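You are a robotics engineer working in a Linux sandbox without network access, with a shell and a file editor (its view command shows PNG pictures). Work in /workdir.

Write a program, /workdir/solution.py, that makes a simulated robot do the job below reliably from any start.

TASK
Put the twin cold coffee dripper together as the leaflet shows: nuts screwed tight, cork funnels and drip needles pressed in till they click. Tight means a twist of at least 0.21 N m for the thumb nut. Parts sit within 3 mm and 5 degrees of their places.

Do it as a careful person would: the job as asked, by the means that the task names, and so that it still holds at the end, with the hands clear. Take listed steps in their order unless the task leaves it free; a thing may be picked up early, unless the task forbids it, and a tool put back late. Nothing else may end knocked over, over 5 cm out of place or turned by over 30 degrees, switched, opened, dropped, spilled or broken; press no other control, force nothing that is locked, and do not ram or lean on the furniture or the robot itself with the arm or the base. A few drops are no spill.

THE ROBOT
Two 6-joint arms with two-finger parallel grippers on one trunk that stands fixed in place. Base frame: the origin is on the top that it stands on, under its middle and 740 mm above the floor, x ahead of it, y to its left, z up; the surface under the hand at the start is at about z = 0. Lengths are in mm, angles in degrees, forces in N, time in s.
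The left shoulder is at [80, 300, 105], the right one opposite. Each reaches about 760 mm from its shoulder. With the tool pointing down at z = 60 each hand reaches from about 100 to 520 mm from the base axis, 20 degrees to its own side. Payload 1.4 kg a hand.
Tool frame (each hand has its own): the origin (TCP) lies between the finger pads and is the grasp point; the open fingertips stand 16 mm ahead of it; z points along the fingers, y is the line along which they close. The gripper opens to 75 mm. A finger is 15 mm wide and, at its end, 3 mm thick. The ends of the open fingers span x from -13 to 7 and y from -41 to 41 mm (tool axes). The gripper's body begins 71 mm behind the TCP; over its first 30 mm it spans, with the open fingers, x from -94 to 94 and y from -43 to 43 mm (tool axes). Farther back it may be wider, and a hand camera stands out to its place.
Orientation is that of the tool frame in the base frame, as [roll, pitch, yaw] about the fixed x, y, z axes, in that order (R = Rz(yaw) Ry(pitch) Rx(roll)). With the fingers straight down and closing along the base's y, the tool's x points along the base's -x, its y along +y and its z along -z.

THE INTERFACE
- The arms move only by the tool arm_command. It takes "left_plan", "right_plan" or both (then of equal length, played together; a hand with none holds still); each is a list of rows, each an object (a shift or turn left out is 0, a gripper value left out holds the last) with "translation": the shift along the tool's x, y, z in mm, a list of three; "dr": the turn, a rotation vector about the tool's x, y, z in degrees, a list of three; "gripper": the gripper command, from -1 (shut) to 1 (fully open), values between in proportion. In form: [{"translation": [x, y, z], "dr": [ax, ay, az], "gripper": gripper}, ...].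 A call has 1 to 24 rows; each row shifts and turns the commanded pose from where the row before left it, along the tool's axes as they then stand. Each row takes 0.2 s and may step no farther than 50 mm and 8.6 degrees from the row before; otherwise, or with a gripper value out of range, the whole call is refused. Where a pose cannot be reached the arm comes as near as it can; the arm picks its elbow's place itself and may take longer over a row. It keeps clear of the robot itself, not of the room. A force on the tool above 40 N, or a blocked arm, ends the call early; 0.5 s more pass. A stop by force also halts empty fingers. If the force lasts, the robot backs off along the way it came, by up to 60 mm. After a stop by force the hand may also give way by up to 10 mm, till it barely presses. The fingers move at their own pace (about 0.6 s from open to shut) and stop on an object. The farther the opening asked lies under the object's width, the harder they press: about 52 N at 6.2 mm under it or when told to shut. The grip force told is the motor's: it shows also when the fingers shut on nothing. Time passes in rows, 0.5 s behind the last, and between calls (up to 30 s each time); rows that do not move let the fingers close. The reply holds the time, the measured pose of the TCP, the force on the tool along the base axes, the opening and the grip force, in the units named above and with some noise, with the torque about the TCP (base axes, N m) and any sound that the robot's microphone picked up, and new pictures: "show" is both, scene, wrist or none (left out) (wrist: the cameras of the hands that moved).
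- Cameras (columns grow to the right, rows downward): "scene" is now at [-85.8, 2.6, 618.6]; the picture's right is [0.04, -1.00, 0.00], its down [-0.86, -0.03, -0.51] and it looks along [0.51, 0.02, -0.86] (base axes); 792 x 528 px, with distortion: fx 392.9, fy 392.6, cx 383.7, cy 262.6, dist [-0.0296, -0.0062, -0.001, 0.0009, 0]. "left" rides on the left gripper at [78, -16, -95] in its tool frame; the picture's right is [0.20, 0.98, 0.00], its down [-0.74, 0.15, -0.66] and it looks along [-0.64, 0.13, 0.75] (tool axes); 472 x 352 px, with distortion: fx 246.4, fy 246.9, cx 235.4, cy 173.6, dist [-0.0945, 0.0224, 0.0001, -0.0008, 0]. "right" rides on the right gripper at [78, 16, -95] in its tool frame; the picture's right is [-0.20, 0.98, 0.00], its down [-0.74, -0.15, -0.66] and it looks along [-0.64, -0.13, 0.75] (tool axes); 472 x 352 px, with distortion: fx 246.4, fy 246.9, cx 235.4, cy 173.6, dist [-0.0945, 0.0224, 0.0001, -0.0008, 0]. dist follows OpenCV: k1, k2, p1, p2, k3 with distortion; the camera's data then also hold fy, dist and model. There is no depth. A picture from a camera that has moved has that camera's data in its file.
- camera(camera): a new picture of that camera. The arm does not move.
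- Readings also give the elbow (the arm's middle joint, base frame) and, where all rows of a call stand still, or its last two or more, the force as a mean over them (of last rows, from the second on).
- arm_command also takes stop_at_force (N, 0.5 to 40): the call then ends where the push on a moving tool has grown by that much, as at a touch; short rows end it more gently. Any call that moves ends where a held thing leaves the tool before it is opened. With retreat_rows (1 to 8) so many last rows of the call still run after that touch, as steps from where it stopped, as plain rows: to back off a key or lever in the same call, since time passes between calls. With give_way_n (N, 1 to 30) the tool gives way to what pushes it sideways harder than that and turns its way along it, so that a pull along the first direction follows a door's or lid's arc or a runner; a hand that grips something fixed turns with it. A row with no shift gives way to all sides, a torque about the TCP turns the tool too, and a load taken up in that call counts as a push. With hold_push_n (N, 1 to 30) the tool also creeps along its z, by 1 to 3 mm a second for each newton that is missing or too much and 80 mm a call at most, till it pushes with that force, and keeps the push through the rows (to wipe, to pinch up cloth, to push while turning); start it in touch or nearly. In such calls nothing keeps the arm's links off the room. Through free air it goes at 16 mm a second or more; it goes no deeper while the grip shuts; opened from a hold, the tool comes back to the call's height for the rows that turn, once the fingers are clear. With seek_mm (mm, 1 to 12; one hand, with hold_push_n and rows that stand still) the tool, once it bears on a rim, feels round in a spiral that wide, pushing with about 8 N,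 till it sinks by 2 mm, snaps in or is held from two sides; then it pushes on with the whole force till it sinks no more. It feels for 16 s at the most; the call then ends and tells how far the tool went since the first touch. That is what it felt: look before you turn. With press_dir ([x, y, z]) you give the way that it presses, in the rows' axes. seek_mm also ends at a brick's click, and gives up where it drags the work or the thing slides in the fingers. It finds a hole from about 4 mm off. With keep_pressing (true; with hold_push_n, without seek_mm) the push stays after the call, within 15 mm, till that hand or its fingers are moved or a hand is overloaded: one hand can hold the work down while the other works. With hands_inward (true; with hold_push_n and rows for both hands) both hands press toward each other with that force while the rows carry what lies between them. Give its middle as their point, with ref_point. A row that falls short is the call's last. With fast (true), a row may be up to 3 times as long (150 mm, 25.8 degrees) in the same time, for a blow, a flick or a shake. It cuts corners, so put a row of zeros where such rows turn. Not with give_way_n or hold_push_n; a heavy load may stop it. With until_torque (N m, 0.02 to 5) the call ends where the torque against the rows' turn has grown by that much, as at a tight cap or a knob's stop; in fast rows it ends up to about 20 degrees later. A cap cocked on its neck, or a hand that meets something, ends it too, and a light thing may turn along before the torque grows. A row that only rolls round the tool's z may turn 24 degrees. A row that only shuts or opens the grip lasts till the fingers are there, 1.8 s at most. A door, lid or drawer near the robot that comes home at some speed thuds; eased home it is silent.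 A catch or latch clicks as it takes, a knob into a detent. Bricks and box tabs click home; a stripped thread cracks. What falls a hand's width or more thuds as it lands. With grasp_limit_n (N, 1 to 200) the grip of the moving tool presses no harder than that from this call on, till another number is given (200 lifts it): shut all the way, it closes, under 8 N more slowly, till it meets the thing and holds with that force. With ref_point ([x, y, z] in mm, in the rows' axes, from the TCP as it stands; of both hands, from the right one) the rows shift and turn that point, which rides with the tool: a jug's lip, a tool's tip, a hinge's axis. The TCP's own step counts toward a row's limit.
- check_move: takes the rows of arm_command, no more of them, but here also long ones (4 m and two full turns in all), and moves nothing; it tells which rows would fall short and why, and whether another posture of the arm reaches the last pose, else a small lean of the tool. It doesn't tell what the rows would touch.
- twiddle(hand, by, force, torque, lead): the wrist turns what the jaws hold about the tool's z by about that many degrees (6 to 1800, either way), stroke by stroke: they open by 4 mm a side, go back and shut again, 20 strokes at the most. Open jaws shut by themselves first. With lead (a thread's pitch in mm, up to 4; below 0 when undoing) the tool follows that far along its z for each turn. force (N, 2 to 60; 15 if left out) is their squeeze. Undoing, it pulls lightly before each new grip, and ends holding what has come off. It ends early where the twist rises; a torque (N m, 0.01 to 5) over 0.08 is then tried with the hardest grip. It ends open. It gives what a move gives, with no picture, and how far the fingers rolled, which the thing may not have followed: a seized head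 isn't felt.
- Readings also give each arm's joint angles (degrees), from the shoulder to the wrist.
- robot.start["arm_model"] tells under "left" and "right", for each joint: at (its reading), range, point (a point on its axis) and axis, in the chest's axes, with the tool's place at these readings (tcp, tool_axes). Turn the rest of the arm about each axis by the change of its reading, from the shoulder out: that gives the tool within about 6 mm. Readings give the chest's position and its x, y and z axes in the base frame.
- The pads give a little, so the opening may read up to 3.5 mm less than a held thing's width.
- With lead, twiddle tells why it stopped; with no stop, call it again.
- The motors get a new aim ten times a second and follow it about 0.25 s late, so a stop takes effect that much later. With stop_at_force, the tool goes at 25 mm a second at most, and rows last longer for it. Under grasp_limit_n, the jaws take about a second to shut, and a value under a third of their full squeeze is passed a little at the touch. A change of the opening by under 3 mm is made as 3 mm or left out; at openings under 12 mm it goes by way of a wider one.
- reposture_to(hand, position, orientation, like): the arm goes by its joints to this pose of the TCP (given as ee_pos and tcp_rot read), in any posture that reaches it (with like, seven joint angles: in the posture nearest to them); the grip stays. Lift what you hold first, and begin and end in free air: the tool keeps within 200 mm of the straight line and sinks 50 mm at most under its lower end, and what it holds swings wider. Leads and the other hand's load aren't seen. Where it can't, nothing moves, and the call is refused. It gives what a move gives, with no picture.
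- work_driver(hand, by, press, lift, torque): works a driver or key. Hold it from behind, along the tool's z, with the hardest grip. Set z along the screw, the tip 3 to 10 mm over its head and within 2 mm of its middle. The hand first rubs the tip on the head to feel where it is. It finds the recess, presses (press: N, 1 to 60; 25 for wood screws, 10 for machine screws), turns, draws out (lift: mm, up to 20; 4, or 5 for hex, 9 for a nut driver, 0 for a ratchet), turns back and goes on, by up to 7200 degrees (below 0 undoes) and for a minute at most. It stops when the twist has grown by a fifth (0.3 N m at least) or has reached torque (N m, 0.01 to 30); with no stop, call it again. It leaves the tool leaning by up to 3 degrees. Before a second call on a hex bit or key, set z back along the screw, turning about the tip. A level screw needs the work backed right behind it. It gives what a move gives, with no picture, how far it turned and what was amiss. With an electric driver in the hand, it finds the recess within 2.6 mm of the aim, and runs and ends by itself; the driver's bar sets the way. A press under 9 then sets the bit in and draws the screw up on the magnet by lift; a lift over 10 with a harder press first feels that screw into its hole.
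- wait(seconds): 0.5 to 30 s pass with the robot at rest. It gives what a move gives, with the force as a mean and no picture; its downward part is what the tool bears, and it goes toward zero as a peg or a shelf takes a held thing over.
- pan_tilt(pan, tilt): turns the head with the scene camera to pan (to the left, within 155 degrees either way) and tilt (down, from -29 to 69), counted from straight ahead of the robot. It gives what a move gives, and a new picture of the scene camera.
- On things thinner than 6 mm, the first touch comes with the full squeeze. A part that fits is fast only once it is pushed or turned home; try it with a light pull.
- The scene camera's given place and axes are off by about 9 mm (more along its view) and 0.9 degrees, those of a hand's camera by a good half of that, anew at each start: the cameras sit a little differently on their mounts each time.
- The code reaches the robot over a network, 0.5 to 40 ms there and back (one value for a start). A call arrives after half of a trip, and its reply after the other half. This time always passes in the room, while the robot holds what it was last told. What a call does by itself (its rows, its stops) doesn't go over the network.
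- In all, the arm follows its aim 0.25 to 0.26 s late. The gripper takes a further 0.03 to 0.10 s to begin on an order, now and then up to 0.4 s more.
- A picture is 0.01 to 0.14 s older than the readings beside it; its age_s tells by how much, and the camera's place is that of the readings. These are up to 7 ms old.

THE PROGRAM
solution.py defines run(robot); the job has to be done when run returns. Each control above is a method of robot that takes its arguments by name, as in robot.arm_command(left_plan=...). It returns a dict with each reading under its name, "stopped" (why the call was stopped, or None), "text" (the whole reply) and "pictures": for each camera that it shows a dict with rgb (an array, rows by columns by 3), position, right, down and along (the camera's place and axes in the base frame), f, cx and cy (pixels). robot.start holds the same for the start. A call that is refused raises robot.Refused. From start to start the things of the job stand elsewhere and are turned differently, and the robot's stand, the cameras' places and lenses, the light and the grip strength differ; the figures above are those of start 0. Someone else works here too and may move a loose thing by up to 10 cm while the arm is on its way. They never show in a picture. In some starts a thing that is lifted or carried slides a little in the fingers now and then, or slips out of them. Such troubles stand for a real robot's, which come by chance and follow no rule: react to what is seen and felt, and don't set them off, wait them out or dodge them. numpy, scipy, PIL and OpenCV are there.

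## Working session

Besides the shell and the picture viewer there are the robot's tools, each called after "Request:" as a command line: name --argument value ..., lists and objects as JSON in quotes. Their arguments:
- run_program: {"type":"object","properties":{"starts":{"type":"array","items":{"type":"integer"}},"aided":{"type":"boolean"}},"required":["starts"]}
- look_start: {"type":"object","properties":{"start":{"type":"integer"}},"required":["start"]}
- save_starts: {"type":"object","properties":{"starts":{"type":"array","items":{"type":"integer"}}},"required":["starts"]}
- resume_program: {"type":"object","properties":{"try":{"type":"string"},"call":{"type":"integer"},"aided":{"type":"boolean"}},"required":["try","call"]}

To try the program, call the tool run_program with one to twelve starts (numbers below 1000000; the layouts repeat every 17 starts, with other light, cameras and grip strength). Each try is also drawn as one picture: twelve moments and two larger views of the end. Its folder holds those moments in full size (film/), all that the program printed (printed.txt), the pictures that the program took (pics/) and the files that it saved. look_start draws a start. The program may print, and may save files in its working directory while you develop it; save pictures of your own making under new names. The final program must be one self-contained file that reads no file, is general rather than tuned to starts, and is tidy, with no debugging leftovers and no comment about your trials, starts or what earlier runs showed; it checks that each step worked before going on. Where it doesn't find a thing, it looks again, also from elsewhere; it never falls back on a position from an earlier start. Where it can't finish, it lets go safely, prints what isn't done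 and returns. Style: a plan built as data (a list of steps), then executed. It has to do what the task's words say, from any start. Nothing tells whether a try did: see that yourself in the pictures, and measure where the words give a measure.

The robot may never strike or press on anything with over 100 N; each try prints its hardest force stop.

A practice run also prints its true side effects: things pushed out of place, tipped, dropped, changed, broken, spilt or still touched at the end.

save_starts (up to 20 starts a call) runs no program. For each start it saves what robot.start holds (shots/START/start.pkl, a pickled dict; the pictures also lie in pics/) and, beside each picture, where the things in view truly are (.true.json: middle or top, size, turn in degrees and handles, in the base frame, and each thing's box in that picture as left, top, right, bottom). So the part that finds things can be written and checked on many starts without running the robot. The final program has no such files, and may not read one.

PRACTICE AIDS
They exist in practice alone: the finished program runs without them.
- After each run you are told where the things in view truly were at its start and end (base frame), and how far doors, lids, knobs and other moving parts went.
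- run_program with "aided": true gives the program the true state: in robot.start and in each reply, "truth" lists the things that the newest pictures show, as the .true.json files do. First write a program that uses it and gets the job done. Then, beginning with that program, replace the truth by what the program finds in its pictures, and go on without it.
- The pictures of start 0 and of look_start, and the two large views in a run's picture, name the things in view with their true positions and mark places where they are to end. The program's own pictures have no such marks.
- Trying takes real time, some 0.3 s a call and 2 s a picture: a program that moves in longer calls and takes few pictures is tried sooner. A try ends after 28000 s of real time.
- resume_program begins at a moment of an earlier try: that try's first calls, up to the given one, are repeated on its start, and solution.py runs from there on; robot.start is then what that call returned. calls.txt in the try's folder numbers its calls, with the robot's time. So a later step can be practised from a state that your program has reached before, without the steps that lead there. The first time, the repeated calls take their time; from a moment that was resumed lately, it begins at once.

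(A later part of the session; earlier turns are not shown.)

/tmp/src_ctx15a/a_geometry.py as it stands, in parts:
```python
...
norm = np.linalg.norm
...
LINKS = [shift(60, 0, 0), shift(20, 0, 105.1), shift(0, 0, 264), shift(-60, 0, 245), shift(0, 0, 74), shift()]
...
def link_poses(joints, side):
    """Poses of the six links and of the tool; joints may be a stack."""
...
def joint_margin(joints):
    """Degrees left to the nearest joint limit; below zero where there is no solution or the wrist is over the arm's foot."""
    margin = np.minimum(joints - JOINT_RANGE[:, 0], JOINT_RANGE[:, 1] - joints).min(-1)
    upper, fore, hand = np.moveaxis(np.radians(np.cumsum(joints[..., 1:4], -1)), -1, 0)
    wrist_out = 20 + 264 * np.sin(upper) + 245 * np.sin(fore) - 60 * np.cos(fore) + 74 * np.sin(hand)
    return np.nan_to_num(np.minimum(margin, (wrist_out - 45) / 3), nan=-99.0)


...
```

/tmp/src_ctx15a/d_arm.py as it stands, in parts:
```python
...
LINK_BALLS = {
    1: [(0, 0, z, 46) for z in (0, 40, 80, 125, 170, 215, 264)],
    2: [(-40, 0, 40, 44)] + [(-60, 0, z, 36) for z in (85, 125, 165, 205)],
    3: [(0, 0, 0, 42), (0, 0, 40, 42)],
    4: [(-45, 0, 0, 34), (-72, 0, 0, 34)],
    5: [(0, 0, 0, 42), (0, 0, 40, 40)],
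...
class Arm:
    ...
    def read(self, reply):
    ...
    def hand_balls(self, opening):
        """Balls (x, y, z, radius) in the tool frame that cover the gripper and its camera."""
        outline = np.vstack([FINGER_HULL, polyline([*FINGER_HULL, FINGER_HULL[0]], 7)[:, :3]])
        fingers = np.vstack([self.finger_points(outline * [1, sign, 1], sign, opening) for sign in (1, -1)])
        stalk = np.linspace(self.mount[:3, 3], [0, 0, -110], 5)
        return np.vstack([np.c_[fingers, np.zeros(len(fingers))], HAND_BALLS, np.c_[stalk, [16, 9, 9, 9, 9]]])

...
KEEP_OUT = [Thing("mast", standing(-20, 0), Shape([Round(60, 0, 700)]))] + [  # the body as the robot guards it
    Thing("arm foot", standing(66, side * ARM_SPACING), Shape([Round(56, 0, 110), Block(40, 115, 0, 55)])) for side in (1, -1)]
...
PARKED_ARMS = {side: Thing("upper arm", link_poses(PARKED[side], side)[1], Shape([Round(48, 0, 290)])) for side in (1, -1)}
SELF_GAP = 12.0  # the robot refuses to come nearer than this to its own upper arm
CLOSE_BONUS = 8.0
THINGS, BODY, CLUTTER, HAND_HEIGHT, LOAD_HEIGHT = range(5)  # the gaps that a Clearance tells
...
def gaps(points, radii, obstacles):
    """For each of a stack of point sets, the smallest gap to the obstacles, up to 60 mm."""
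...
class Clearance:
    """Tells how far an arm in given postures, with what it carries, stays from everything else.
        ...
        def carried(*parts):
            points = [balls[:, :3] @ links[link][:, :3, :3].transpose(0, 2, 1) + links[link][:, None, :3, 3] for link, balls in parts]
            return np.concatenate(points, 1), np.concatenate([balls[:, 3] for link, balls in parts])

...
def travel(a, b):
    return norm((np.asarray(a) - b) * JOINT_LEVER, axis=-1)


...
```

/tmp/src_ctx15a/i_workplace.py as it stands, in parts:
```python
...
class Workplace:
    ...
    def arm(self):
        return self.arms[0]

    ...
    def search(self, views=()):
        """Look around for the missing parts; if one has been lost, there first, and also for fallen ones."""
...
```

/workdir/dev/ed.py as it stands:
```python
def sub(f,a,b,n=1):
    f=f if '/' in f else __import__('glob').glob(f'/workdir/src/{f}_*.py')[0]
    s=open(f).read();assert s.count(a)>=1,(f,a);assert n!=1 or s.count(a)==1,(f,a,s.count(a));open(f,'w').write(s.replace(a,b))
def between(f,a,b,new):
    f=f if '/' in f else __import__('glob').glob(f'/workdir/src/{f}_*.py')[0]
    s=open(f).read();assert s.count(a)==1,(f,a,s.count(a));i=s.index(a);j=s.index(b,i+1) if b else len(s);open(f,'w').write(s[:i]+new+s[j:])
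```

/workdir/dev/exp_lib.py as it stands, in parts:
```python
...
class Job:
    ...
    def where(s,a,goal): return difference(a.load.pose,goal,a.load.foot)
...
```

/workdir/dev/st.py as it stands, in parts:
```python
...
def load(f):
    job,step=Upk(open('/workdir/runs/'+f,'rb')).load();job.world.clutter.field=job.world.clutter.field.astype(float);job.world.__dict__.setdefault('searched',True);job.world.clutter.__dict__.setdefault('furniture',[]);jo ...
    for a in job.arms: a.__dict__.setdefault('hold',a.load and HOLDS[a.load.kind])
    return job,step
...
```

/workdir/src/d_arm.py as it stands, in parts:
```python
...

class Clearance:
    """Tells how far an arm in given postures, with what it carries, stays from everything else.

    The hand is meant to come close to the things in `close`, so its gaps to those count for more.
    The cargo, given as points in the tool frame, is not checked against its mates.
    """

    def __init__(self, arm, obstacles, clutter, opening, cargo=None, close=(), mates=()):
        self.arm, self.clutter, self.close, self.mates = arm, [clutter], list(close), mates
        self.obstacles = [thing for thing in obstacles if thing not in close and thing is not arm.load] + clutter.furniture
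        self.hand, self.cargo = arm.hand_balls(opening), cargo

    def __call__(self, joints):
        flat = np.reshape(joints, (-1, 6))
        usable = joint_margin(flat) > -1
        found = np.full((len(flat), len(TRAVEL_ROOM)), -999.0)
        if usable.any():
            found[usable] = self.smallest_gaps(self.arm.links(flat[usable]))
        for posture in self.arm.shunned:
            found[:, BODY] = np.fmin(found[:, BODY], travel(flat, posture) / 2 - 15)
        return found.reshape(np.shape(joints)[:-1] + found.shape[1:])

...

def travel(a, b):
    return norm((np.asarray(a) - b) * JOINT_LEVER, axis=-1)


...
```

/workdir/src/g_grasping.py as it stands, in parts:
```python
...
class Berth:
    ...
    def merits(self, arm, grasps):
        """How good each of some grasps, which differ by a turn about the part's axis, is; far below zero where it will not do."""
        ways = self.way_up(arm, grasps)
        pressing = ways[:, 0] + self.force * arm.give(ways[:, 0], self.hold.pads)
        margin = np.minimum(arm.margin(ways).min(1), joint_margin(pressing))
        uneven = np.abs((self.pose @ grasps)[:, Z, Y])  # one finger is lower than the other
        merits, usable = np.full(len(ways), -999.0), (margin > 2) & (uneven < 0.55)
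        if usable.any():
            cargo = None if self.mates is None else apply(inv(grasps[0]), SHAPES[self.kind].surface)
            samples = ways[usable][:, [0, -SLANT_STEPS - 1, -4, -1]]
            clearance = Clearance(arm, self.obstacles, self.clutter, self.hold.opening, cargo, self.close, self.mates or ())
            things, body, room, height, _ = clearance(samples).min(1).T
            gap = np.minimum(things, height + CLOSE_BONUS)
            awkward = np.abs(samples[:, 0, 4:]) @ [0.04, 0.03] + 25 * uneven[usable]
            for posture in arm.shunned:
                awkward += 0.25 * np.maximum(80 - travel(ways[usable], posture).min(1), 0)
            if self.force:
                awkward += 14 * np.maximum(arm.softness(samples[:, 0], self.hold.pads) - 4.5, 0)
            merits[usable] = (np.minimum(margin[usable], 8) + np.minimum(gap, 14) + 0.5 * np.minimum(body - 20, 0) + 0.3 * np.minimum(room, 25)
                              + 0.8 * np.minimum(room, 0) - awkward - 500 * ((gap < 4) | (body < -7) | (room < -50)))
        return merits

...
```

```bash
cd /workdir; cat > /tmp/ga.py <<'E'
import pickle,re,collections
import numpy as np
out=pickle.load(open('/workdir/runs/061_start65/guard.pkl','rb'))
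print(len(out))
c=collections.Counter(re.sub(r'[-\d.]+','#',o[5])[:200] for o in out)
for k,v in c.most_common(12): print(v,k)
tab=collections.defaultdict(lambda: collections.defaultdict(list))
for name,(x,y,lean,t),way,op,nv,text in out:
    ok='every row is in reach' in text
    rows=[int(r) for r in re.findall(r'row (\d+)',text)]
    tab[(x,y,round(op))][lean].append((t,'ok' if ok else rows[0]-nv if rows else '?'))
for k in tab:
    print(k)
    for lean,l in tab[k].items():
        print('   ',lean,' '.join(f'{t}:{r}' for t,r in l))
E
python3 /tmp/ga.py
```

```text
800
210 right hand would fall short: row #, #, #, #, # (row #: the arm would meet the robot's body; short by # mm and # degrees; no clear posture reaches the last pose from here; it does with the tool turned 
161 right hand would fall short: row #, #, #, #, # (row #: the arm would meet the robot's body; short by # mm and # degrees; no clear posture reaches the last pose from here)
101 right hand would fall short: row #, #, #, # (row #: the arm would meet the robot's body; short by # mm and # degrees; no clear posture reaches the last pose from here; it does with the tool turned by 
79 right hand would fall short: row #, #, # (row #: the arm would meet the robot's body; short by # mm and # degrees; no clear posture reaches the last pose from here; it does with the tool turned by [#,
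65 every row is in reach
60 right hand would fall short: row #, #, #, #, #, # (row #: the arm would meet the robot's body; short by # mm and # degrees; no clear posture reaches the last pose from here)
39 right hand would fall short: row #, # (row #: the arm would meet the robot's body; short by # mm and # degrees; no clear posture reaches the last pose from here; it does with the tool turned by [#, #,
36 right hand would fall short: row #, #, #, # (row #: the arm would meet the robot's body; short by # mm and # degrees; no clear posture reaches the last pose from here)
16 right hand would fall short: row # (row #: the arm would meet the robot's body; short by # mm and # degrees; no clear posture reaches the last pose from here; it does with the tool turned by [#, #, #]
6 right hand would fall short: row # (row #: the arm would meet the robot's body; short by # mm and # degrees; another posture of the arm reaches the last pose)
5 right hand would fall short: row #, #, # (row #: the arm would meet the robot's body; short by # mm and # degrees; no clear posture reaches the last pose from here)
5 right hand would fall short: row #, #, #, #, #, #, # (row #: the arm would meet the robot's body; short by # mm and # degrees; no clear posture reaches the last pose from here)
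(146, 268, 46)
    30 45:4 60:5 75:5 90:5 105:5
    40 30:2 45:3 60:4 75:4 90:4 105:ok 120:ok 135:ok
    50 30:0 45:3 60:3 75:3 90:4 105:ok 120:ok 135:ok
(134, 271, 46)
    30 60:3 75:4 90:4 105:3
    40 30:1 45:1 60:3 75:3 90:3 105:4 120:ok 135:ok
    50 30:-1 45:0 60:0 75:1 90:2 105:4 120:ok 135:ok
(126, 252, 46)
    30 45:2 60:2 75:2 90:2 105:2 120:3
    40 30:1 45:2 60:2 75:2 90:2 105:2 120:3 135:3
    50 30:-1 45:-1 60:0 75:1 90:2 105:2 120:3 135:3
(146, 268, 33)
    30 45:5 60:5 75:5 90:ok 105:ok
    40 30:2 45:4 60:4 75:4 90:ok 105:ok 120:ok 135:ok
    50 30:2 45:3 60:4 75:4 90:ok 105:ok 120:ok 135:ok
(134, 271, 33)
    30 60:4 75:4 90:4 105:3
    40 30:1 45:2 60:4 75:3 90:4 105:ok 120:ok 135:ok
    50 30:-1 45:0 60:1 75:2 90:3 105:ok 120:ok 135:ok
(126, 252, 33)
    30 45:2 60:2 75:2 90:3 105:4 120:4
    40 30:2 45:2 60:2 75:2 90:2 105:4 120:4 135:4
    50 30:-1 45:0 60:0 75:1 90:2 105:4 120:5 135:ok
(146, -268, 46)
    -30 -105:0 -90:1 -75:2 -60:2 -45:ok -30:ok -15:ok 0:ok 15:5 30:3 45:3 60:3 75:3 90:4 105:2 120:1 135:1 150:0
    -20 -105:1 -90:1 -75:1 -60:2 -45:3 -30:ok -15:ok 0:5 15:3 30:2 45:3 60:3 75:3 90:3 105:2 120:1 135:1
    -10 -90:1 -75:1 -60:1 -45:2 -30:3 -15:ok 0:4 15:2 30:2 45:2 60:2 75:2 90:2 105:1 120:1 135:1
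    0 -90:1 -75:1 -60:1 -45:1 -30:1 -15:2 0:3 15:1 30:1 45:1 60:2 75:1 90:1 105:1 120:1 135:1
    10 -75:1 -60:1 -45:1 -30:1 -15:1 0:1 15:1 30:0 45:1 60:1 75:1 90:1 105:1 120:1
    20 -45:1 -30:1 -15:1 0:1 15:1 30:0 45:1 60:1 75:1 90:1
    30 15:1 30:0
(134, -271, 46)
    -30 -105:0 -90:0 -75:1 -60:1 -45:2 -30:ok -15:ok 0:ok 15:3 30:3 45:3 60:3 75:2 90:3 105:1 120:1 135:0
    -20 -90:0 -75:1 -60:1 -45:1 -30:3 -15:ok 0:4 15:3 30:2 45:2 60:2 75:2 90:1 105:1 120:1 135:0
    -10 -90:1 -75:1 -60:1 -45:1 -30:1 -15:2 0:3 15:2 30:1 45:1 60:2 75:1 90:1 105:1 120:1
    0 -75:1 -60:1 -45:1 -30:1 -15:1 0:1 15:1 30:1 45:1 60:1 75:1 90:1 105:1 120:1
    10 -60:1 -45:1 -30:1 -15:1 0:1 15:1 30:0 45:1 60:1 75:1 90:1 105:1
    20 -15:0 0:1 15:1 30:0 45:0 60:0
(126, -252, 46)
    -30 -90:0 -75:1 -60:1 -45:2 -30:3 -15:ok 0:ok 15:ok 30:3 45:3 60:3 75:2 90:2 105:2 120:2 135:1 150:1 165:0
    -20 -75:1 -60:1 -45:1 -30:2 -15:3 0:ok 15:4 30:3 45:2 60:2 75:2 90:2 105:2 120:1 135:1 150:1
    -10 -75:1 -60:1 -45:1 -30:1 -15:1 0:ok 15:3 30:2 45:1 60:1 75:2 90:1 105:1 120:1 135:1 150:1
    0 -60:1 -45:1 -30:1 -15:1 0:1 15:3 30:1 45:1 60:1 75:1 90:1 105:1 120:1 135:1
    10 -45:1 -30:1 -15:1 0:1 15:1 30:1 45:0 60:1 75:1 90:1 105:1 120:1
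    20 -15:0 0:0 15:1 30:1 45:0 60:1 75:0
(130, -340, 46)
    -30 -150:0 -135:1 -120:1 -105:2 -90:2 -75:3 -60:5 -45:4 -30:3 -15:3 0:3 15:3 30:3 45:2 60:1 75:1 90:0
    -20 -135:1 -120:1 -105:1 -90:2 -75:4 -60:4 -45:3 -30:2 -15:2 0:2 15:2 30:2 45:1 60:1 75:1
    -10 -135:1 -120:1 -105:1 -90:1 -75:1 -60:4 -45:3 -30:1 -15:1 0:1 15:1 30:1 45:1 60:1 75:1
    0 -135:1 -120:1 -105:1 -90:1 -75:1 -60:1 -45:2 -30:1 -15:1 0:1 15:1 30:1 45:1 60:1 75:1
    10 -105:1 -90:1 -75:1 -60:1 -45:1 -30:0 -15:0 0:1 15:1 30:1 45:1
    20 -75:0 -60:1 -45:1 -30:0 -15:0 0:0 15:0
    30 -30:0
(146, -268, 33)
    -30 -105:1 -90:1 -75:2 -60:3 -45:ok -30:ok -15:ok 0:ok 15:5 30:3 45:3 60:3 75:3 90:4 105:3 120:2 135:1 150:0
    -20 -105:1 -90:1 -75:2 -60:2 -45:ok -30:ok -15:ok 0:5 15:3 30:2 45:3 60:3 75:3 90:3 105:2 120:2 135:1
    -10 -90:1 -75:2 -60:2 -45:2 -30:ok -15:ok 0:4 15:2 30:2 45:2 60:2 75:3 90:2 105:2 120:2 135:1
    0 -90:1 -75:1 -60:1 -45:1 -30:2 -15:3 0:3 15:1 30:1 45:1 60:2 75:2 90:2 105:2 120:1 135:1
    10 -75:1 -60:1 -45:1 -30:1 -15:1 0:1 15:1 30:0 45:1 60:1 75:1 90:1 105:1 120:1
    20 -45:1 -30:1 -15:1 0:1 15:1 30:0 45:1 60:1 75:1 90:1
    30 15:1 30:0
(134, -271, 33)
    -30 -105:0 -90:1 -75:1 -60:2 -45:3 -30:ok -15:ok 0:ok 15:3 30:3 45:3 60:3 75:2 90:3 105:2 120:1 135:1
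    -20 -90:1 -75:1 -60:1 -45:2 -30:3 -15:ok 0:4 15:3 30:2 45:2 60:2 75:2 90:2 105:1 120:1 135:1
    -10 -90:1 -75:1 -60:1 -45:1 -30:1 -15:3 0:3 15:2 30:1 45:1 60:2 75:2 90:1 105:1 120:1
    0 -75:1 -60:1 -45:1 -30:1 -15:1 0:1 15:1 30:1 45:1 60:1 75:1 90:1 105:1 120:1
    10 -60:1 -45:1 -30:1 -15:1 0:1 15:1 30:0 45:1 60:1 75:1 90:1 105:1
    20 -15:0 0:1 15:1 30:0 45:0 60:0
(126, -252, 33)
    -30 -90:0 -75:1 -60:1 -45:2 -30:ok -15:ok 0:ok 15:ok 30:3 45:3 60:3 75:3 90:2 105:2 120:2 135:1 150:1 165:0
    -20 -75:1 -60:1 -45:1 -30:2 -15:ok 0:ok 15:4 30:3 45:2 60:2 75:2 90:3 105:2 120:2 135:1 150:1
    -10 -75:1 -60:1 -45:1 -30:1 -15:2 0:ok 15:3 30:2 45:1 60:1 75:2 90:2 105:1 120:1 135:1 150:1
    0 -60:1 -45:1 -30:1 -15:1 0:1 15:3 30:1 45:1 60:1 75:1 90:1 105:1 120:1 135:1
    10 -45:1 -30:1 -15:1 0:1 15:1 30:1 45:0 60:1 75:1 90:1 105:1 120:1
    20 -15:1 0:1 15:1 30:1 45:0 60:1 75:0
(130, -340, 33)
    -30 -150:0 -135:1 -120:2 -105:2 -90:3 -75:5 -60:ok -45:4 -30:3 -15:3 0:3 15:3 30:3 45:3 60:2 75:1 90:1
    -20 -135:1 -120:1 -105:2 -90:2 -75:5 -60:ok -45:3 -30:2 -15:2 0:2 15:2 30:3 45:2 60:1 75:1
    -10 -135:1 -120:1 -105:1 -90:1 -75:2 -60:5 -45:3 -30:1 -15:1 0:1 15:2 30:1 45:1 60:1 75:1
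    0 -135:1 -120:1 -105:1 -90:1 -75:1 -60:1 -45:2 -30:1 -15:1 0:1 15:1 30:1 45:1 60:1 75:1
    10 -105:1 -90:1 -75:1 -60:1 -45:1 -30:0 -15:0 0:1 15:1 30:1 45:1
    20 -75:1 -60:1 -45:1 -30:0 -15:0 0:0 15:0
    30 -30:0
```

```bash
cd /workdir; cat dev/st.py; cat dev/guard_data.py | head -60; cat dev/guard_fit.py | head -80; cat src/a*
```

```text
exec(open('/workdir/dev/inhand_data.py').read().split("if __name__")[0])
def load(f):
    job,step=Upk(open('/workdir/runs/'+f,'rb')).load();job.world.clutter.field=job.world.clutter.field.astype(float);job.world.__dict__.setdefault('searched',True);job.world.clutter.__dict__.setdefault('furniture',[]);job.__dict__.setdefault('slides',[]);job.world.__dict__.setdefault('lost_kinds',set());job.world.__dict__.setdefault('surveyed',{t.kind:t.pose for t in job.world.first_seen})
    for a in job.arms: a.__dict__.setdefault('hold',a.load and HOLDS[a.load.kind])
    return job,step
def states(run): return sorted([f.split('runs/')[1] for f in glob.glob(f'/workdir/runs/{run}/state_*.pkl')],key=lambda f:int(f.split('_')[-1][:-4]))
RUNS=[f'039_start{k}' for k in (1,3,4,6,7)]+[f'043_start{k}' for k in (0,2,5,8,9,10,11,12,13,14,15,16)]
def view_of(run,jpg,job,opening=46.):
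    png=original('/workdir/runs/'+run,jpg);p=picture(png);arm=next(a for a in job.arms if a.name in png)
    told=shift(*p['position']);told[:3,:3]=Rotation.from_matrix(np.c_[p['right'],p['down'],p['along']]).as_matrix()
    nominal=np.diag([1.0,arm.side,1.0,1.0])@CAMERA_MOUNT@np.diag([arm.side,1.0,1.0,1.0])
    arm.joints=inverse_kinematics(told@inv(nominal),arm.side,np.inf);arm.opening=opening
    return arm.view({'pictures':{arm.name:p}})
exec(open('/workdir/dev/st.py').read())
import re,pickle
np.set_printoptions(precision=1,suppress=True,linewidth=200)
out=pickle.load(open('/workdir/runs/059_start65/guard.pkl','rb'))
D=[]  # joints, opening, bad, short, probe
for n,(name,tag,way,op,nv,text) in enumerate(out):
    aims=way[::-1]
    m=re.search(r'fall short: row ([\d, ]+) \(row (\d+): (.*?); short by ([\d.]+)',text)
    if not m:
        if 'short' in text or 'REFUSED' in text: print('??',text[:200]);continue
        D+=[(a,op,0,0,n) for a in aims];continue
    first=int(m.group(2))-1-nv
    if first<1 or 'body' not in m.group(3): continue
    D+=[(a,op,0,0,n) for a in aims[:first]]+[(aims[first],op,1,float(m.group(4)),n)]
job,step=load('058_start65/state_241.pkl');arm=job.arm;arm.shunned=[]
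J=np.array([d[0] for d in D]);OP=np.array([d[1] for d in D]);BAD=np.array([d[2] for d in D])>0;SH=np.array([d[3] for d in D]);N=np.array([d[4] for d in D])
if __name__=='__main__':
    import collections
    print(collections.Counter(re.sub(r'[\d.]+','#',re.sub(r'row [\d, ]+','row ',t[-1]))[:120] for t in out).most_common(8))
    G=np.zeros(len(J))
    for op in (46,75): G[OP==op]=Clearance(arm,[],job.world.clutter,op)(J[OP==op])[:,BODY]
    for lo,hi,name in ((0,20,'126'),(20,220,'other foot'),(220,470,'own foot'),(470,700,'mast')):
        s=(N>=lo)&(N<hi);print(name,s.sum(),BAD[s].sum())
        for a in range(-16,32,4):
            k=s&(G>=a)&(G<a+4);print('   ',a,k.sum(),BAD[k].sum())
exec(open('/workdir/dev/guard_data.py').read().split("if __name__")[0])
from scipy.optimize import minimize
rem=np.array([(N[i:]==N[i]).sum() for i in range(len(N))])
probe_bad=np.array([BAD[N==n].any() for n in N])
keep=np.where(probe_bad,rem<=2,(rem==1)|(rem==4)|(rem==3))
J,OP,BAD,SH,N=J[keep],OP[keep],BAD[keep],SH[keep],N[keep]
LK=link_poses(J,-1);T=LK[-1]
def cyl(P,cx,cy,r,h):
    a=np.hypot(P[...,0]-cx,P[...,1]-cy)-r;b=P[...,2]-h
    return np.hypot(np.maximum(a,0),np.maximum(b,0))+np.minimum(np.maximum(a,b),0)
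def box(P,cx,hx,hy,h):
    q=np.stack([abs(P[...,0]-cx)-hx,abs(abs(P[...,1])-300)-hy,P[...,2]-h],-1)
    return norm(np.maximum(q,0),axis=-1)+np.minimum(q.max(-1),0)
def pts(Q,T=T): return np.einsum('nij,nkj->nki',T[:,:3,:3],Q)+T[:,None,:3,3]
def hand(mode):
    ops=OP if mode=='cmd' else np.full(len(OP),float(mode));hb={o:arm.hand_balls(o) for o in set(ops)}
    H=np.array([hb[o] for o in ops]);R=H[0,:,3];grp=np.where(R==0,np.where(H[0,:,2]>-15,0,1),np.where(R==21,2,np.where(R==16,3,4)))
    return pts(H[...,:3]),R,grp
def upper(P):
    along,off=LK[1][:,None,:3,2],P-LK[1][:,None,:3,3];return norm(off-along*np.clip((off*along).sum(-1,keepdims=True),0,264),axis=-1)
def loss(g,s=2.): return np.sum(np.log1p(np.exp(np.clip(np.where(BAD,g,-g)/s,-30,30))).clip(0,4))
if __name__=='__main__':
  for mode in ('cmd',62,75,30):
    P,R,grp=hand(mode);U=upper(P)
    limb=np.concatenate([pts(np.tile(np.array(b,float)[None,:,:3],(len(J),1,1)),LK[k]) for k,b in LINK_BALLS.items() if k>1],1);LR=np.concatenate([np.array(b,float)[:,3] for k,b in LINK_BALLS.items() if k>1])
    def terms(p):
        r=R+np.r_[0,p[:4]][grp]
        return [(box(P,60,*p[4:7])-r).min(1),(np.minimum(cyl(P,p[14],300,*p[7:9]),cyl(P,p[14],-300,*p[7:9]))-r).min(1),(cyl(P,p[9],0,p[10],700)-r).min(1),(U-r).min(1)-p[11],(cyl(limb,p[9],0,p[10],700)-LR).min(1)-p[12],(np.minimum(cyl(limb,p[14],300,*p[7:9]),cyl(limb,p[14],-300,*p[7:9]))-LR).min(1)-p[13]]
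    p0=np.array([0,0,0,0,46,115,55,56,110,-20,60,58,0,0,66.]);f=lambda p:loss(np.min(terms(p),0))+0.002*((p-p0)**2).sum()
    r=minimize(f,p0,method='Powell',options=dict(maxiter=4,xtol=.3,ftol=.01));t=np.array(terms(r.x));g=t.min(0)
    print(mode,round(f(p0)),round(r.fun),r.x,'miss',(BAD&(g>0)).sum(),'false',(~BAD&(g<0)).sum(),'of',BAD.sum(),flush=True)
    print('   missed by term',[np.sort(g[BAD&(g>1)&(t.argmin(0)==k)]).round() for k in range(6)]);print('   false',[np.sort(g[~BAD&(g<-1)&(t.argmin(0)==k)]).round() for k in range(6)])
from contextlib import suppress
from copy import copy
from dataclasses import dataclass, field, replace

import cv2
import numpy as np
from scipy import ndimage
from scipy.optimize import least_squares
from scipy.spatial.transform import Rotation

# ---------------------------------------------------------------------------
# Poses: 4 x 4 matrices, lengths in mm, angles in degrees
# ---------------------------------------------------------------------------
X, Y, Z = 0, 1, 2
UP = np.array([0.0, 0.0, 1.0])
norm = np.linalg.norm
inv = np.linalg.inv


def turn(axis, angle):
    """Rotation about a coordinate axis; an array of angles gives a stack of poses."""
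    angle = np.radians(angle)
    pose = np.zeros(np.shape(angle) + (4, 4))
    i, j = (axis + 1) % 3, (axis + 2) % 3
    pose[..., axis, axis] = pose[..., 3, 3] = 1
    pose[..., i, i] = pose[..., j, j] = np.cos(angle)
    pose[..., j, i] = np.sin(angle)
    pose[..., i, j] = -np.sin(angle)
    return pose


def shift(x=0.0, y=0.0, z=0.0):
    pose = np.eye(4)
    pose[:3, 3] = x, y, z
    return pose


def nudge(step, about=(0.0, 0.0, 0.0)):
    """Motion made of a shift (step[:3]) and a rotation vector (step[3:]) about a point."""
    pose = np.eye(4)
    pose[:3, :3] = cv2.Rodrigues(np.radians(np.asarray(step[3:], float)))[0]
    pose[:3, 3] = step[:3] + (about - pose[:3, :3] @ about)
    return pose


def rotation_vector(pose):
    return Rotation.from_matrix(pose[..., :3, :3]).as_rotvec(degrees=True)


def difference(goal, pose, about):
    """The step for nudge() that takes pose to goal."""
    motion = goal @ inv(pose)
    return np.r_[apply(motion, about) - about, rotation_vector(motion)]


def apply(pose, points):
    return np.asarray(points, float) @ pose[:3, :3].T + pose[:3, 3]


def standing(x, y, z=0.0, yaw=0.0):
    return shift(x, y, z) @ turn(Z, yaw)


def yaw_of(pose):
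    return float(np.degrees(np.arctan2(pose[1, 0], pose[0, 0])))


def heading_of(tool):
    return float(np.degrees(np.arctan2(-tool[0, 1], tool[1, 1])))


def tilt_of(pose):
    return float(np.degrees(np.arccos(np.clip(pose[2, 2], -1, 1))))


def wrap(angle, period=360.0):
    return (angle + period / 2) % period - period / 2


def tool_pose(point, heading, lean):
    """Fingers pointing down, leaning towards the heading, and closing level across it."""
    return shift(*point) @ turn(Z, heading) @ turn(Y, 180.0 - lean)


# ---------------------------------------------------------------------------
# Arm kinematics, in terms of what the motors read
# ---------------------------------------------------------------------------
SIDES = {"left": 1, "right": -1}
JOINT_RANGE = np.array([[-148, 148], [-88, 118], [22, 175], [-88, 88], [-88, 88], [-118, 118]], float)
JOINT_STIFFNESS = np.radians([80e3, 80e3, 80e3, 10e3, 10e3, 10e3])  # N mm per degree
JOINT_AXES = (Z, Y, Y, Y, X, Z)
LINKS = [shift(60, 0, 0), shift(20, 0, 105.1), shift(0, 0, 264), shift(-60, 0, 245), shift(0, 0, 74), shift()]
WRIST_TO_TCP = shift(44, 0, 166.3)
ARM_SPACING = 300.0


def link_poses(joints, side):
    """Poses of the six links and of the tool; joints may be a stack."""
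    pose, poses = shift(y=side * ARM_SPACING), []
    for k, (link, axis) in enumerate(zip(LINKS, JOINT_AXES)):
        pose = pose @ link @ turn(axis, joints[..., k])
        poses.append(pose)
    return poses + [pose @ WRIST_TO_TCP]


def inverse_kinematics(tool, side, slack=0.0):
    """Joint angles for a tool pose or a stack of them; NaN where the arm is too short by more than the slack."""
    wrist = (tool @ inv(WRIST_TO_TCP))[..., :3, 3] - [LINKS[0][0, 3], side * ARM_SPACING, 0]
    waist = np.degrees(np.arctan2(wrist[..., 1], wrist[..., 0]))
    rest = turn(Z, -waist) @ tool
    pitch = np.arctan2(rest[..., 0, 2], rest[..., 2, 2]) % (2 * np.pi)
    out = np.hypot(wrist[..., 0], wrist[..., 1]) - LINKS[1][0, 3] - LINKS[4][2, 3] * np.sin(pitch)
    high = wrist[..., 2] - LINKS[1][2, 3] - LINKS[4][2, 3] * np.cos(pitch)
    upper, fore = LINKS[2][2, 3], norm(LINKS[3][:3, 3])
    cosine = (out ** 2 + high ** 2 - upper ** 2 - fore ** 2) / (2 * upper * fore)
    bend = np.arccos(np.where(np.abs(cosine) <= 1 + slack, np.clip(cosine, -1, 1), np.nan))
    shoulder = np.arctan2(out, high) - np.arctan2(fore * np.sin(bend), upper + fore * np.cos(bend))
    elbow = bend - np.arctan2(LINKS[3][0, 3], LINKS[3][2, 3])
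    swing = -np.arcsin(np.clip(rest[..., 1, 2], -1, 1))
    roll = np.arctan2(rest[..., 1, 0], rest[..., 1, 1])
    return np.degrees(np.stack([np.radians(waist), shoulder, elbow, pitch - shoulder - elbow, swing, roll], -1))


def joint_margin(joints):
    """Degrees left to the nearest joint limit; below zero where there is no solution or the wrist is over the arm's foot."""
    margin = np.minimum(joints - JOINT_RANGE[:, 0], JOINT_RANGE[:, 1] - joints).min(-1)
    upper, fore, hand = np.moveaxis(np.radians(np.cumsum(joints[..., 1:4], -1)), -1, 0)
    wrist_out = 20 + 264 * np.sin(upper) + 245 * np.sin(fore) - 60 * np.cos(fore) + 74 * np.sin(hand)
    return np.nan_to_num(np.minimum(margin, (wrist_out - 45) / 3), nan=-99.0)


def weight_torques(joints):
    """Rough torques (N m) that the arm's own weight puts on its joints."""
    upper, fore, hand = np.moveaxis(np.radians(np.cumsum(joints[..., 1:4], -1)), -1, 0)
    swing = np.radians(joints[..., 4])
    wrist = (0.95 + 0.49 * np.cos(swing)) * np.sin(hand)
    elbow = wrist + 4.66 * np.sin(fore) - 1.39 * np.cos(fore)
    return np.stack([0 * wrist, elbow + 8.16 * np.sin(upper), elbow, wrist, 0.49 * np.sin(swing) * np.cos(hand), 0 * wrist], -1)
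```

```bash
cd /workdir; export OMP_NUM_THREADS=1 OPENBLAS_NUM_THREADS=1; cat > dev/guard2.py <<'E'
exec(open('/workdir/dev/st.py').read())
import re,pickle
np.set_printoptions(precision=1,suppress=True,linewidth=200)
def data(run):
    out=pickle.load(open(f'/workdir/runs/{run}/guard.pkl','rb'));D=[]
    for n,(name,tag,way,op,nv,text) in enumerate(out):
        aims=way[::-1]
        m=re.search(r'fall short: row ([\d, ]+) \(row (\d+): (.*?); short by ([\d.]+)',text)
        if not m:
            if 'short' in text or 'REFUSED' in text: continue
            D+=[(a,round(op),0,0,n,k,tag) for k,a in enumerate(aims)];continue
        first=int(m.group(2))-1-nv
        if first<1 or 'body' not in m.group(3): continue
        D+=[(a,round(op),0,0,n,k,tag) for k,a in enumerate(aims[:first])]+[(aims[first],round(op),1,float(m.group(4)),n,first,tag)]
    return D
job,step=load('058_start65/state_241.pkl');arm=job.arm;arm.shunned=[];arm.errors[:]=0
arm.misreading=lambda j:0*j
D=data('061_start65')
J=np.array([d[0] for d in D]);OP=np.array([d[1] for d in D]);BAD=np.array([d[2] for d in D])>0;SH=np.array([d[3] for d in D]);N=np.array([d[4] for d in D]);K=np.array([d[5] for d in D])
if __name__=='__main__':
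    G=np.zeros(len(J))
    for op in set(OP): G[OP==op]=Clearance(arm,[],job.world.clutter,op)(J[OP==op])[:,BODY]
    own=np.array([d[6][1]<0 for d in D])
    for s,name in ((own,'own'),(~own,'other')):
        print(name,s.sum(),BAD[s].sum())
        for a in list(range(-32,32,4)):
            k=s&(G>=a)&(G<a+4);print('   ',a,k.sum(),BAD[k].sum())
    for i in np.where(~BAD&(K==4))[0]: print(D[i][6],OP[i],G[N==N[i]].min().round(1),joint_margin(J[N==N[i]]).min().round(1),J[i])
E
python3 dev/guard2.py
```

```text
own 732 207
    -32 30 30
    -28 52 24
    -24 89 31
    -20 83 32
    -16 107 23
    -12 104 16
    -8 93 5
    -4 58 1
    0 31 0
    4 29 0
    8 6 0
    12 4 0
    16 1 0
    20 0 0
    24 0 0
    28 0 0
other 371 74
    -32 2 2
    -28 4 1
    -24 7 4
    -20 13 7
    -16 14 6
    -12 26 13
    -8 43 21
    -4 56 19
    0 40 1
    4 40 0
    8 38 0
    12 22 0
    16 21 0
    20 11 0
    24 8 0
    28 9 0
(146, 268, 40, 105) 46 1.9 44.2 [ 77.7  46.4  69.9  27.  -17.2 -21.6]
(146, 268, 40, 120) 46 6.1 33.8 [ 75.8  51.2  60.2  37.5 -26.6 -36.7]
(146, 268, 40, 135) 46 11.1 8.1 [ 74.4  60.7  41.3  55.6 -34.1 -53.7]
(146, 268, 50, 105) 46 6.4 61.3 [ 76.2  40.6  86.    7.2 -21.7 -19.5]
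(146, 268, 50, 120) 46 11.1 51.2 [ 73.6  45.3  76.2  19.1 -33.7 -34. ]
(146, 268, 50, 135) 46 17.1 32.4 [ 71.7  54.   58.5  39.3 -43.2 -51.9]
(134, 271, 40, 120) 46 -2.4 34.2 [ 77.1  51.1  60.6  36.8 -25.9 -35.4]
(134, 271, 40, 135) 46 3.3 10.9 [ 75.7  60.2  42.5  54.2 -33.6 -52.2]
(134, 271, 50, 120) 46 -0.2 51.7 [ 75.   45.1  76.7  18.1 -32.8 -32.7]
(134, 271, 50, 135) 46 5.1 33.7 [ 73.1  53.4  59.7  37.6 -42.5 -50.3]
(146, 268, 30, 90) 33 -8.9 23.3 [80.5 54.6 51.2 44.5 -4.7 -8.2]
(146, 268, 30, 105) 33 -7.6 17.3 [ 79.2  57.   46.3  49.2 -12.6 -22.8]
(146, 268, 40, 90) 33 -4.1 49.0 [80.  44.1 74.4 21.9 -6.4 -7.7]
(146, 268, 40, 105) 33 2.2 44.2 [ 77.7  46.4  69.9  27.  -17.2 -21.6]
(146, 268, 40, 120) 33 6.1 33.8 [ 75.8  51.2  60.2  37.5 -26.6 -36.7]
(146, 268, 40, 135) 33 11.1 8.1 [ 74.4  60.7  41.3  55.6 -34.1 -53.7]
(146, 268, 50, 90) 33 -1.5 66.1 [79.4 38.3 90.6  1.5 -8.1 -6.8]
(146, 268, 50, 105) 33 11.0 61.3 [ 76.2  40.6  86.    7.2 -21.7 -19.5]
(146, 268, 50, 120) 33 14.0 51.2 [ 73.6  45.3  76.2  19.1 -33.7 -34. ]
(146, 268, 50, 135) 33 18.2 32.4 [ 71.7  54.   58.5  39.3 -43.2 -51.9]
(134, 271, 40, 105) 33 -5.4 44.2 [ 79.1  46.4  69.9  26.7 -16.3 -20.4]
(134, 271, 40, 120) 33 -0.1 34.2 [ 77.1  51.1  60.6  36.8 -25.9 -35.4]
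(134, 271, 40, 135) 33 3.3 10.9 [ 75.7  60.2  42.5  54.2 -33.6 -52.2]
(134, 271, 50, 105) 33 -0.9 61.4 [ 77.7  40.6  86.    6.7 -20.6 -18.4]
(134, 271, 50, 120) 33 2.3 51.7 [ 75.   45.1  76.7  18.1 -32.8 -32.7]
(134, 271, 50, 135) 33 6.7 33.7 [ 73.1  53.4  59.7  37.6 -42.5 -50.3]
(126, 252, 50, 135) 33 1.7 42.9 [ 73.4  47.8  70.1  32.7 -42.4 -50. ]
(146, -268, -30, -45) 46 -4.7 5.5 [-17.9   0.6 142.8  63.8 -13.2  23.9]
(146, -268, -30, -30) 46 4.6 4.8 [ -8.9   3.8 139.6  64.9 -10.4  18.5]
(146, -268, -30, -15) 46 -3.4 4.2 [ -0.1   6.1 137.2  65.9  -7.4  13. ]
(146, -268, -30, 0) 46 -12.6 3.7 [  8.6   7.6 135.5  66.6  -4.3   7.5]
(146, -268, -20, -30) 46 -1.2 6.8 [ -6.   -7.9 143.8  62.5  -8.   22.7]
(146, -268, -20, -15) 46 -8.3 6.7 [  1.9  -5.5 141.8  62.8  -5.7  15.9]
(146, -268, -10, -15) 46 -10.7 8.5 [  4.9 -17.6 146.4  60.7  -3.4  19.6]
(134, -271, -30, -30) 46 -7.8 4.6 [-10.4   1.5 142.1  64.9  -9.7  17.1]
(134, -271, -30, -15) 46 -12.2 4.2 [ -1.    3.7 139.9  65.7  -7.   12.2]
(134, -271, -30, 0) 46 -21.4 3.8 [  8.3   5.2 138.3  66.2  -4.1   7.2]
(134, -271, -20, -15) 46 -15.6 6.1 [  1.   -8.3 144.3  63.3  -5.4  15.1]
(126, -252, -30, -15) 46 -5.0 4.7 [  4.8   1.9 141.6  64.9  -9.7  17.3]
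(126, -252, -30, 0) 46 -10.8 4.2 [ 14.1   4.2 139.4  65.7  -7.   12.3]
(126, -252, -30, 15) 46 -20.0 3.8 [ 23.3   5.6 137.8  66.3  -4.1   7.2]
(126, -252, -20, 0) 46 -14.6 6.2 [ 16.1  -7.8 143.8  63.2  -5.4  15.2]
(126, -252, -10, 0) 46 -14.9 7.5 [ 19.1 -20.4 148.1  61.8  -3.3  18.8]
(146, -268, -30, -45) 33 -1.2 5.5 [-17.9   0.6 142.8  63.8 -13.2  23.9]
(146, -268, -30, -30) 33 6.0 4.8 [ -8.9   3.8 139.6  64.9 -10.4  18.5]
(146, -268, -30, -15) 33 -3.4 4.2 [ -0.1   6.1 137.2  65.9  -7.4  13. ]
(146, -268, -30, 0) 33 -12.6 3.7 [  8.6   7.6 135.5  66.6  -4.3   7.5]
(146, -268, -20, -45) 33 -10.0 6.8 [-13.9 -11.3 146.4  62.2 -10.2  29.5]
(146, -268, -20, -30) 33 0.9 6.8 [ -6.   -7.9 143.8  62.5  -8.   22.7]
(146, -268, -20, -15) 33 -8.3 6.7 [  1.9  -5.5 141.8  62.8  -5.7  15.9]
(146, -268, -10, -30) 33 -9.1 8.2 [ -1.6 -20.  147.8  61.   -4.7  28. ]
(146, -268, -10, -15) 33 -10.7 8.5 [  4.9 -17.6 146.4  60.7  -3.4  19.6]
(134, -271, -30, -30) 33 -3.1 4.6 [-10.4   1.5 142.1  64.9  -9.7  17.1]
(134, -271, -30, -15) 33 -12.2 4.2 [ -1.    3.7 139.9  65.7  -7.   12.2]
(134, -271, -30, 0) 33 -21.4 3.8 [  8.3   5.2 138.3  66.2  -4.1   7.2]
(134, -271, -20, -15) 33 -15.6 6.1 [  1.   -8.3 144.3  63.3  -5.4  15.1]
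(126, -252, -30, -30) 33 -10.0 5.1 [ -4.8  -1.1 144.5  64.1 -12.3  22.2]
(126, -252, -30, -15) 33 -1.6 4.7 [  4.8   1.9 141.6  64.9  -9.7  17.3]
(126, -252, -30, 0) 33 -10.8 4.2 [ 14.1   4.2 139.4  65.7  -7.   12.3]
(126, -252, -30, 15) 33 -20.0 3.8 [ 23.3   5.6 137.8  66.3  -4.1   7.2]
(126, -252, -20, -15) 33 -8.2 6.2 [  7.7 -10.2 145.7  63.1  -7.6  21.5]
(126, -252, -20, 0) 33 -14.6 6.2 [ 16.1  -7.8 143.8  63.2  -5.4  15.2]
(126, -252, -10, 0) 33 -14.9 7.5 [ 19.1 -20.4 148.1  61.8  -3.3  18.8]
(130, -340, -30, -60) 33 -15.2 4.0 [-48.2   4.6 138.9  65.9  -5.9  10.2]
(130, -340, -20, -60) 33 -20.4 6.1 [-46.6  -7.3 143.5  63.4  -4.6  12.7]
```

```bash
cd /workdir; export OMP_NUM_THREADS=1 OPENBLAS_NUM_THREADS=1; cp -r src /tmp/src_ctx16a; cat > /tmp/e1.py <<'E'
exec(open('/workdir/dev/ed.py').read())
between('d',"            found[usable] = self.smallest_gaps(self.arm.links(flat[usable]))","def travel(a, b):",'''            found[usable] = self.smallest_gaps(flat[usable])
        for posture in self.arm.shunned:
            found[:, BODY] = np.fmin(found[:, BODY], travel(flat, posture) / 2 - 15)
        return found.reshape(np.shape(joints)[:-1] + found.shape[1:])

    def smallest_gaps(self, joints):
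        links = self.arm.links(joints)
        arm, hand, front = carried(links, self.upper_end, *self.limbs), carried(links, self.hand), carried(links, self.hand, *self.held)
        things = [gaps(*hand, self.obstacles), gaps(*hand, self.close) + CLOSE_BONUS, gaps(*arm, self.obstacles + self.close)]
        if self.held:
            things.append(gaps(*carried(links, *self.held), [thing for thing in self.obstacles + self.close if thing not in self.mates]))
        return np.c_[np.min(things, 0), self.guarded_gaps(joints), np.minimum(gaps(*front, self.clutter), gaps(*arm, self.clutter)),
                     np.minimum(lowest(*hand), lowest(*carried(links, *self.limbs))), lowest(*front)]

    def guarded_gaps(self, joints):
        """The gaps to the robot itself, which it reckons from the readings of the joints."""
        links, body = link_poses(joints, self.arm.side), KEEP_OUT + [PARKED_ARMS[-self.arm.side]]
        front = carried(links, self.hand, *self.held)
        along, offset = links[1][:, None, :3, 2], front[0] - links[1][:, None, :3, 3]
        beside = offset - along * np.clip((offset * along).sum(-1, keepdims=True), 0, LINKS[2][2, 3])
        return np.min([(norm(beside, axis=-1) - front[1]).min(1) - LINK_BALLS[1][0][3] - SELF_GAP, gaps(*front, body),
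                       gaps(*carried(links, *self.limbs), body), gaps(*carried(links, self.upper_end), KEEP_OUT[:1])], 0)


''')
sub('d','''        self.hand, self.cargo = arm.hand_balls(opening), cargo
''','''        self.hand, self.held = (6, arm.hand_balls(opening)), [] if cargo is None else [(6, np.c_[cargo, np.zeros(len(cargo))])]
        self.upper_end = (1, np.array(LINK_BALLS[1][2:], float))
        self.limbs = [(link, np.array(balls, float)) for link, balls in LINK_BALLS.items() if link > 1]
''')
sub('d','''class Clearance:
''','''def carried(links, *parts):
    """Middles and radii of the balls that ride on the given links, for a stack of postures."""
    points = [balls[:, :3] @ links[link][:, :3, :3].transpose(0, 2, 1) + links[link][:, None, :3, 3] for link, balls in parts]
    return np.concatenate(points, 1), np.concatenate([balls[:, 3] for link, balls in parts])


def lowest(points, radii):
    return (points[..., 2] - radii).min(1)


class Clearance:
''')
sub('g','''+ 0.5 * np.minimum(body - 20, 0) + 0.3 * np.minimum(room, 25)
                              + 0.8 * np.minimum(room, 0) - awkward - 500 * ((gap < 4) | (body < -7) | (room < -50)))''',
'''+ 0.5 * np.minimum(body - 20, 0) + 2 * np.minimum(body - 3, 0)
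                              + 0.3 * np.minimum(room, 25) + 0.8 * np.minimum(room, 0) - awkward - 500 * ((gap < 4) | (body < -10) | (room < -50)))''')
E
cat dev/ed.py; python3 /tmp/e1.py; sed -n '/^def gaps/,/^def travel/p' src/d*; cat /tmp/g2.py; grep -n "\.cargo\|\.hand\b" src/* dev/harness.py
```

```text
def sub(f,a,b,n=1):
    f=f if '/' in f else __import__('glob').glob(f'/workdir/src/{f}_*.py')[0]
    s=open(f).read();assert s.count(a)>=1,(f,a);assert n!=1 or s.count(a)==1,(f,a,s.count(a));open(f,'w').write(s.replace(a,b))
def between(f,a,b,new):
    f=f if '/' in f else __import__('glob').glob(f'/workdir/src/{f}_*.py')[0]
    s=open(f).read();assert s.count(a)==1,(f,a,s.count(a));i=s.index(a);j=s.index(b,i+1) if b else len(s);open(f,'w').write(s[:i]+new+s[j:])
def gaps(points, radii, obstacles):
    """For each of a stack of point sets, the smallest gap to the obstacles, up to 60 mm."""
    gap = np.full(len(points), 60.0)
    for thing in obstacles:
        near = thing.near(points, 60 + radii)
        if near.any():
            distance = np.full(near.shape, np.inf)
            distance[near] = thing.distance(points[near])
            gap = np.minimum(gap, (distance - radii).min(1))
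    return gap


def carried(links, *parts):
    """Middles and radii of the balls that ride on the given links, for a stack of postures."""
    points = [balls[:, :3] @ links[link][:, :3, :3].transpose(0, 2, 1) + links[link][:, None, :3, 3] for link, balls in parts]
    return np.concatenate(points, 1), np.concatenate([balls[:, 3] for link, balls in parts])


def lowest(points, radii):
    return (points[..., 2] - radii).min(1)


class Clearance:
    """Tells how far an arm in given postures, with what it carries, stays from everything else.

    The hand is meant to come close to the things in `close`, so its gaps to those count for more.
    The cargo, given as points in the tool frame, is not checked against its mates.
    """

    def __init__(self, arm, obstacles, clutter, opening, cargo=None, close=(), mates=()):
        self.arm, self.clutter, self.close, self.mates = arm, [clutter], list(close), mates
        self.obstacles = [thing for thing in obstacles if thing not in close and thing is not arm.load] + clutter.furniture
        self.hand, self.held = (6, arm.hand_balls(opening)), [] if cargo is None else [(6, np.c_[cargo, np.zeros(len(cargo))])]
        self.upper_end = (1, np.array(LINK_BALLS[1][2:], float))
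        self.limbs = [(link, np.array(balls, float)) for link, balls in LINK_BALLS.items() if link > 1]

    def __call__(self, joints):
        flat = np.reshape(joints, (-1, 6))
        usable = joint_margin(flat) > -1
        found = np.full((len(flat), len(TRAVEL_ROOM)), -999.0)
        if usable.any():
            found[usable] = self.smallest_gaps(flat[usable])
        for posture in self.arm.shunned:
            found[:, BODY] = np.fmin(found[:, BODY], travel(flat, posture) / 2 - 15)
        return found.reshape(np.shape(joints)[:-1] + found.shape[1:])

    def smallest_gaps(self, joints):
        links = self.arm.links(joints)
        arm, hand, front = carried(links, self.upper_end, *self.limbs), carried(links, self.hand), carried(links, self.hand, *self.held)
        things = [gaps(*hand, self.obstacles), gaps(*hand, self.close) + CLOSE_BONUS, gaps(*arm, self.obstacles + self.close)]
        if self.held:
            things.append(gaps(*carried(links, *self.held), [thing for thing in self.obstacles + self.close if thing not in self.mates]))
        return np.c_[np.min(things, 0), self.guarded_gaps(joints), np.minimum(gaps(*front, self.clutter), gaps(*arm, self.clutter)),
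                     np.minimum(lowest(*hand), lowest(*carried(links, *self.limbs))), lowest(*front)]

    def guarded_gaps(self, joints):
        """The gaps to the robot itself, which it reckons from the readings of the joints."""
        links, body = link_poses(joints, self.arm.side), KEEP_OUT + [PARKED_ARMS[-self.arm.side]]
        front = carried(links, self.hand, *self.held)
        along, offset = links[1][:, None, :3, 2], front[0] - links[1][:, None, :3, 3]
        beside = offset - along * np.clip((offset * along).sum(-1, keepdims=True), 0, LINKS[2][2, 3])
        return np.min([(norm(beside, axis=-1) - front[1]).min(1) - LINK_BALLS[1][0][3] - SELF_GAP, gaps(*front, body),
                       gaps(*carried(links, *self.limbs), body), gaps(*carried(links, self.upper_end), KEEP_OUT[:1])], 0)


def travel(a, b):
exec(open('/workdir/dev/st.py').read())
import time
np.set_printoptions(precision=1,suppress=True,linewidth=200)
job,step=load('058_start65/state_241.pkl')
for it in range(6):
    t=time.time()
    src=job.sources('nut');seat=job.seat_berth(step)
    try: c=job.next_carry(src,seat)
    except Trouble as e: print(e);break
    arm=c.arm
    way=c.source.way_up(c.arm,c.grasp)
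    sh=arm.shunned;arm.shunned=[]
    cl=Clearance(arm,c.source.obstacles,c.source.clutter,46,None,c.source.close)
    g=cl(way);arm.shunned=sh
    print(round(c.merit,1),arm.name,'lean',round(180-tilt_of(c.grasp)),'head',round(heading_of(c.source.pose@c.grasp)),'to',c.target.pose[:3,3],'gaps',g.min(0),'t',round(time.time()-t,1), way[0])
    k=np.flatnonzero(g[:,1]<4)
    arm.shunned.append(way[min(k.max()+1,len(way)-1) if len(k) else 0])
src/d_arm.py:343:        self.hand, self.held = (6, arm.hand_balls(opening)), [] if cargo is None else [(6, np.c_[cargo, np.zeros(len(cargo))])]
src/d_arm.py:359:        arm, hand, front = carried(links, self.upper_end, *self.limbs), carried(links, self.hand), carried(links, self.hand, *self.held)
src/d_arm.py:369:        front = carried(links, self.hand, *self.held)
```

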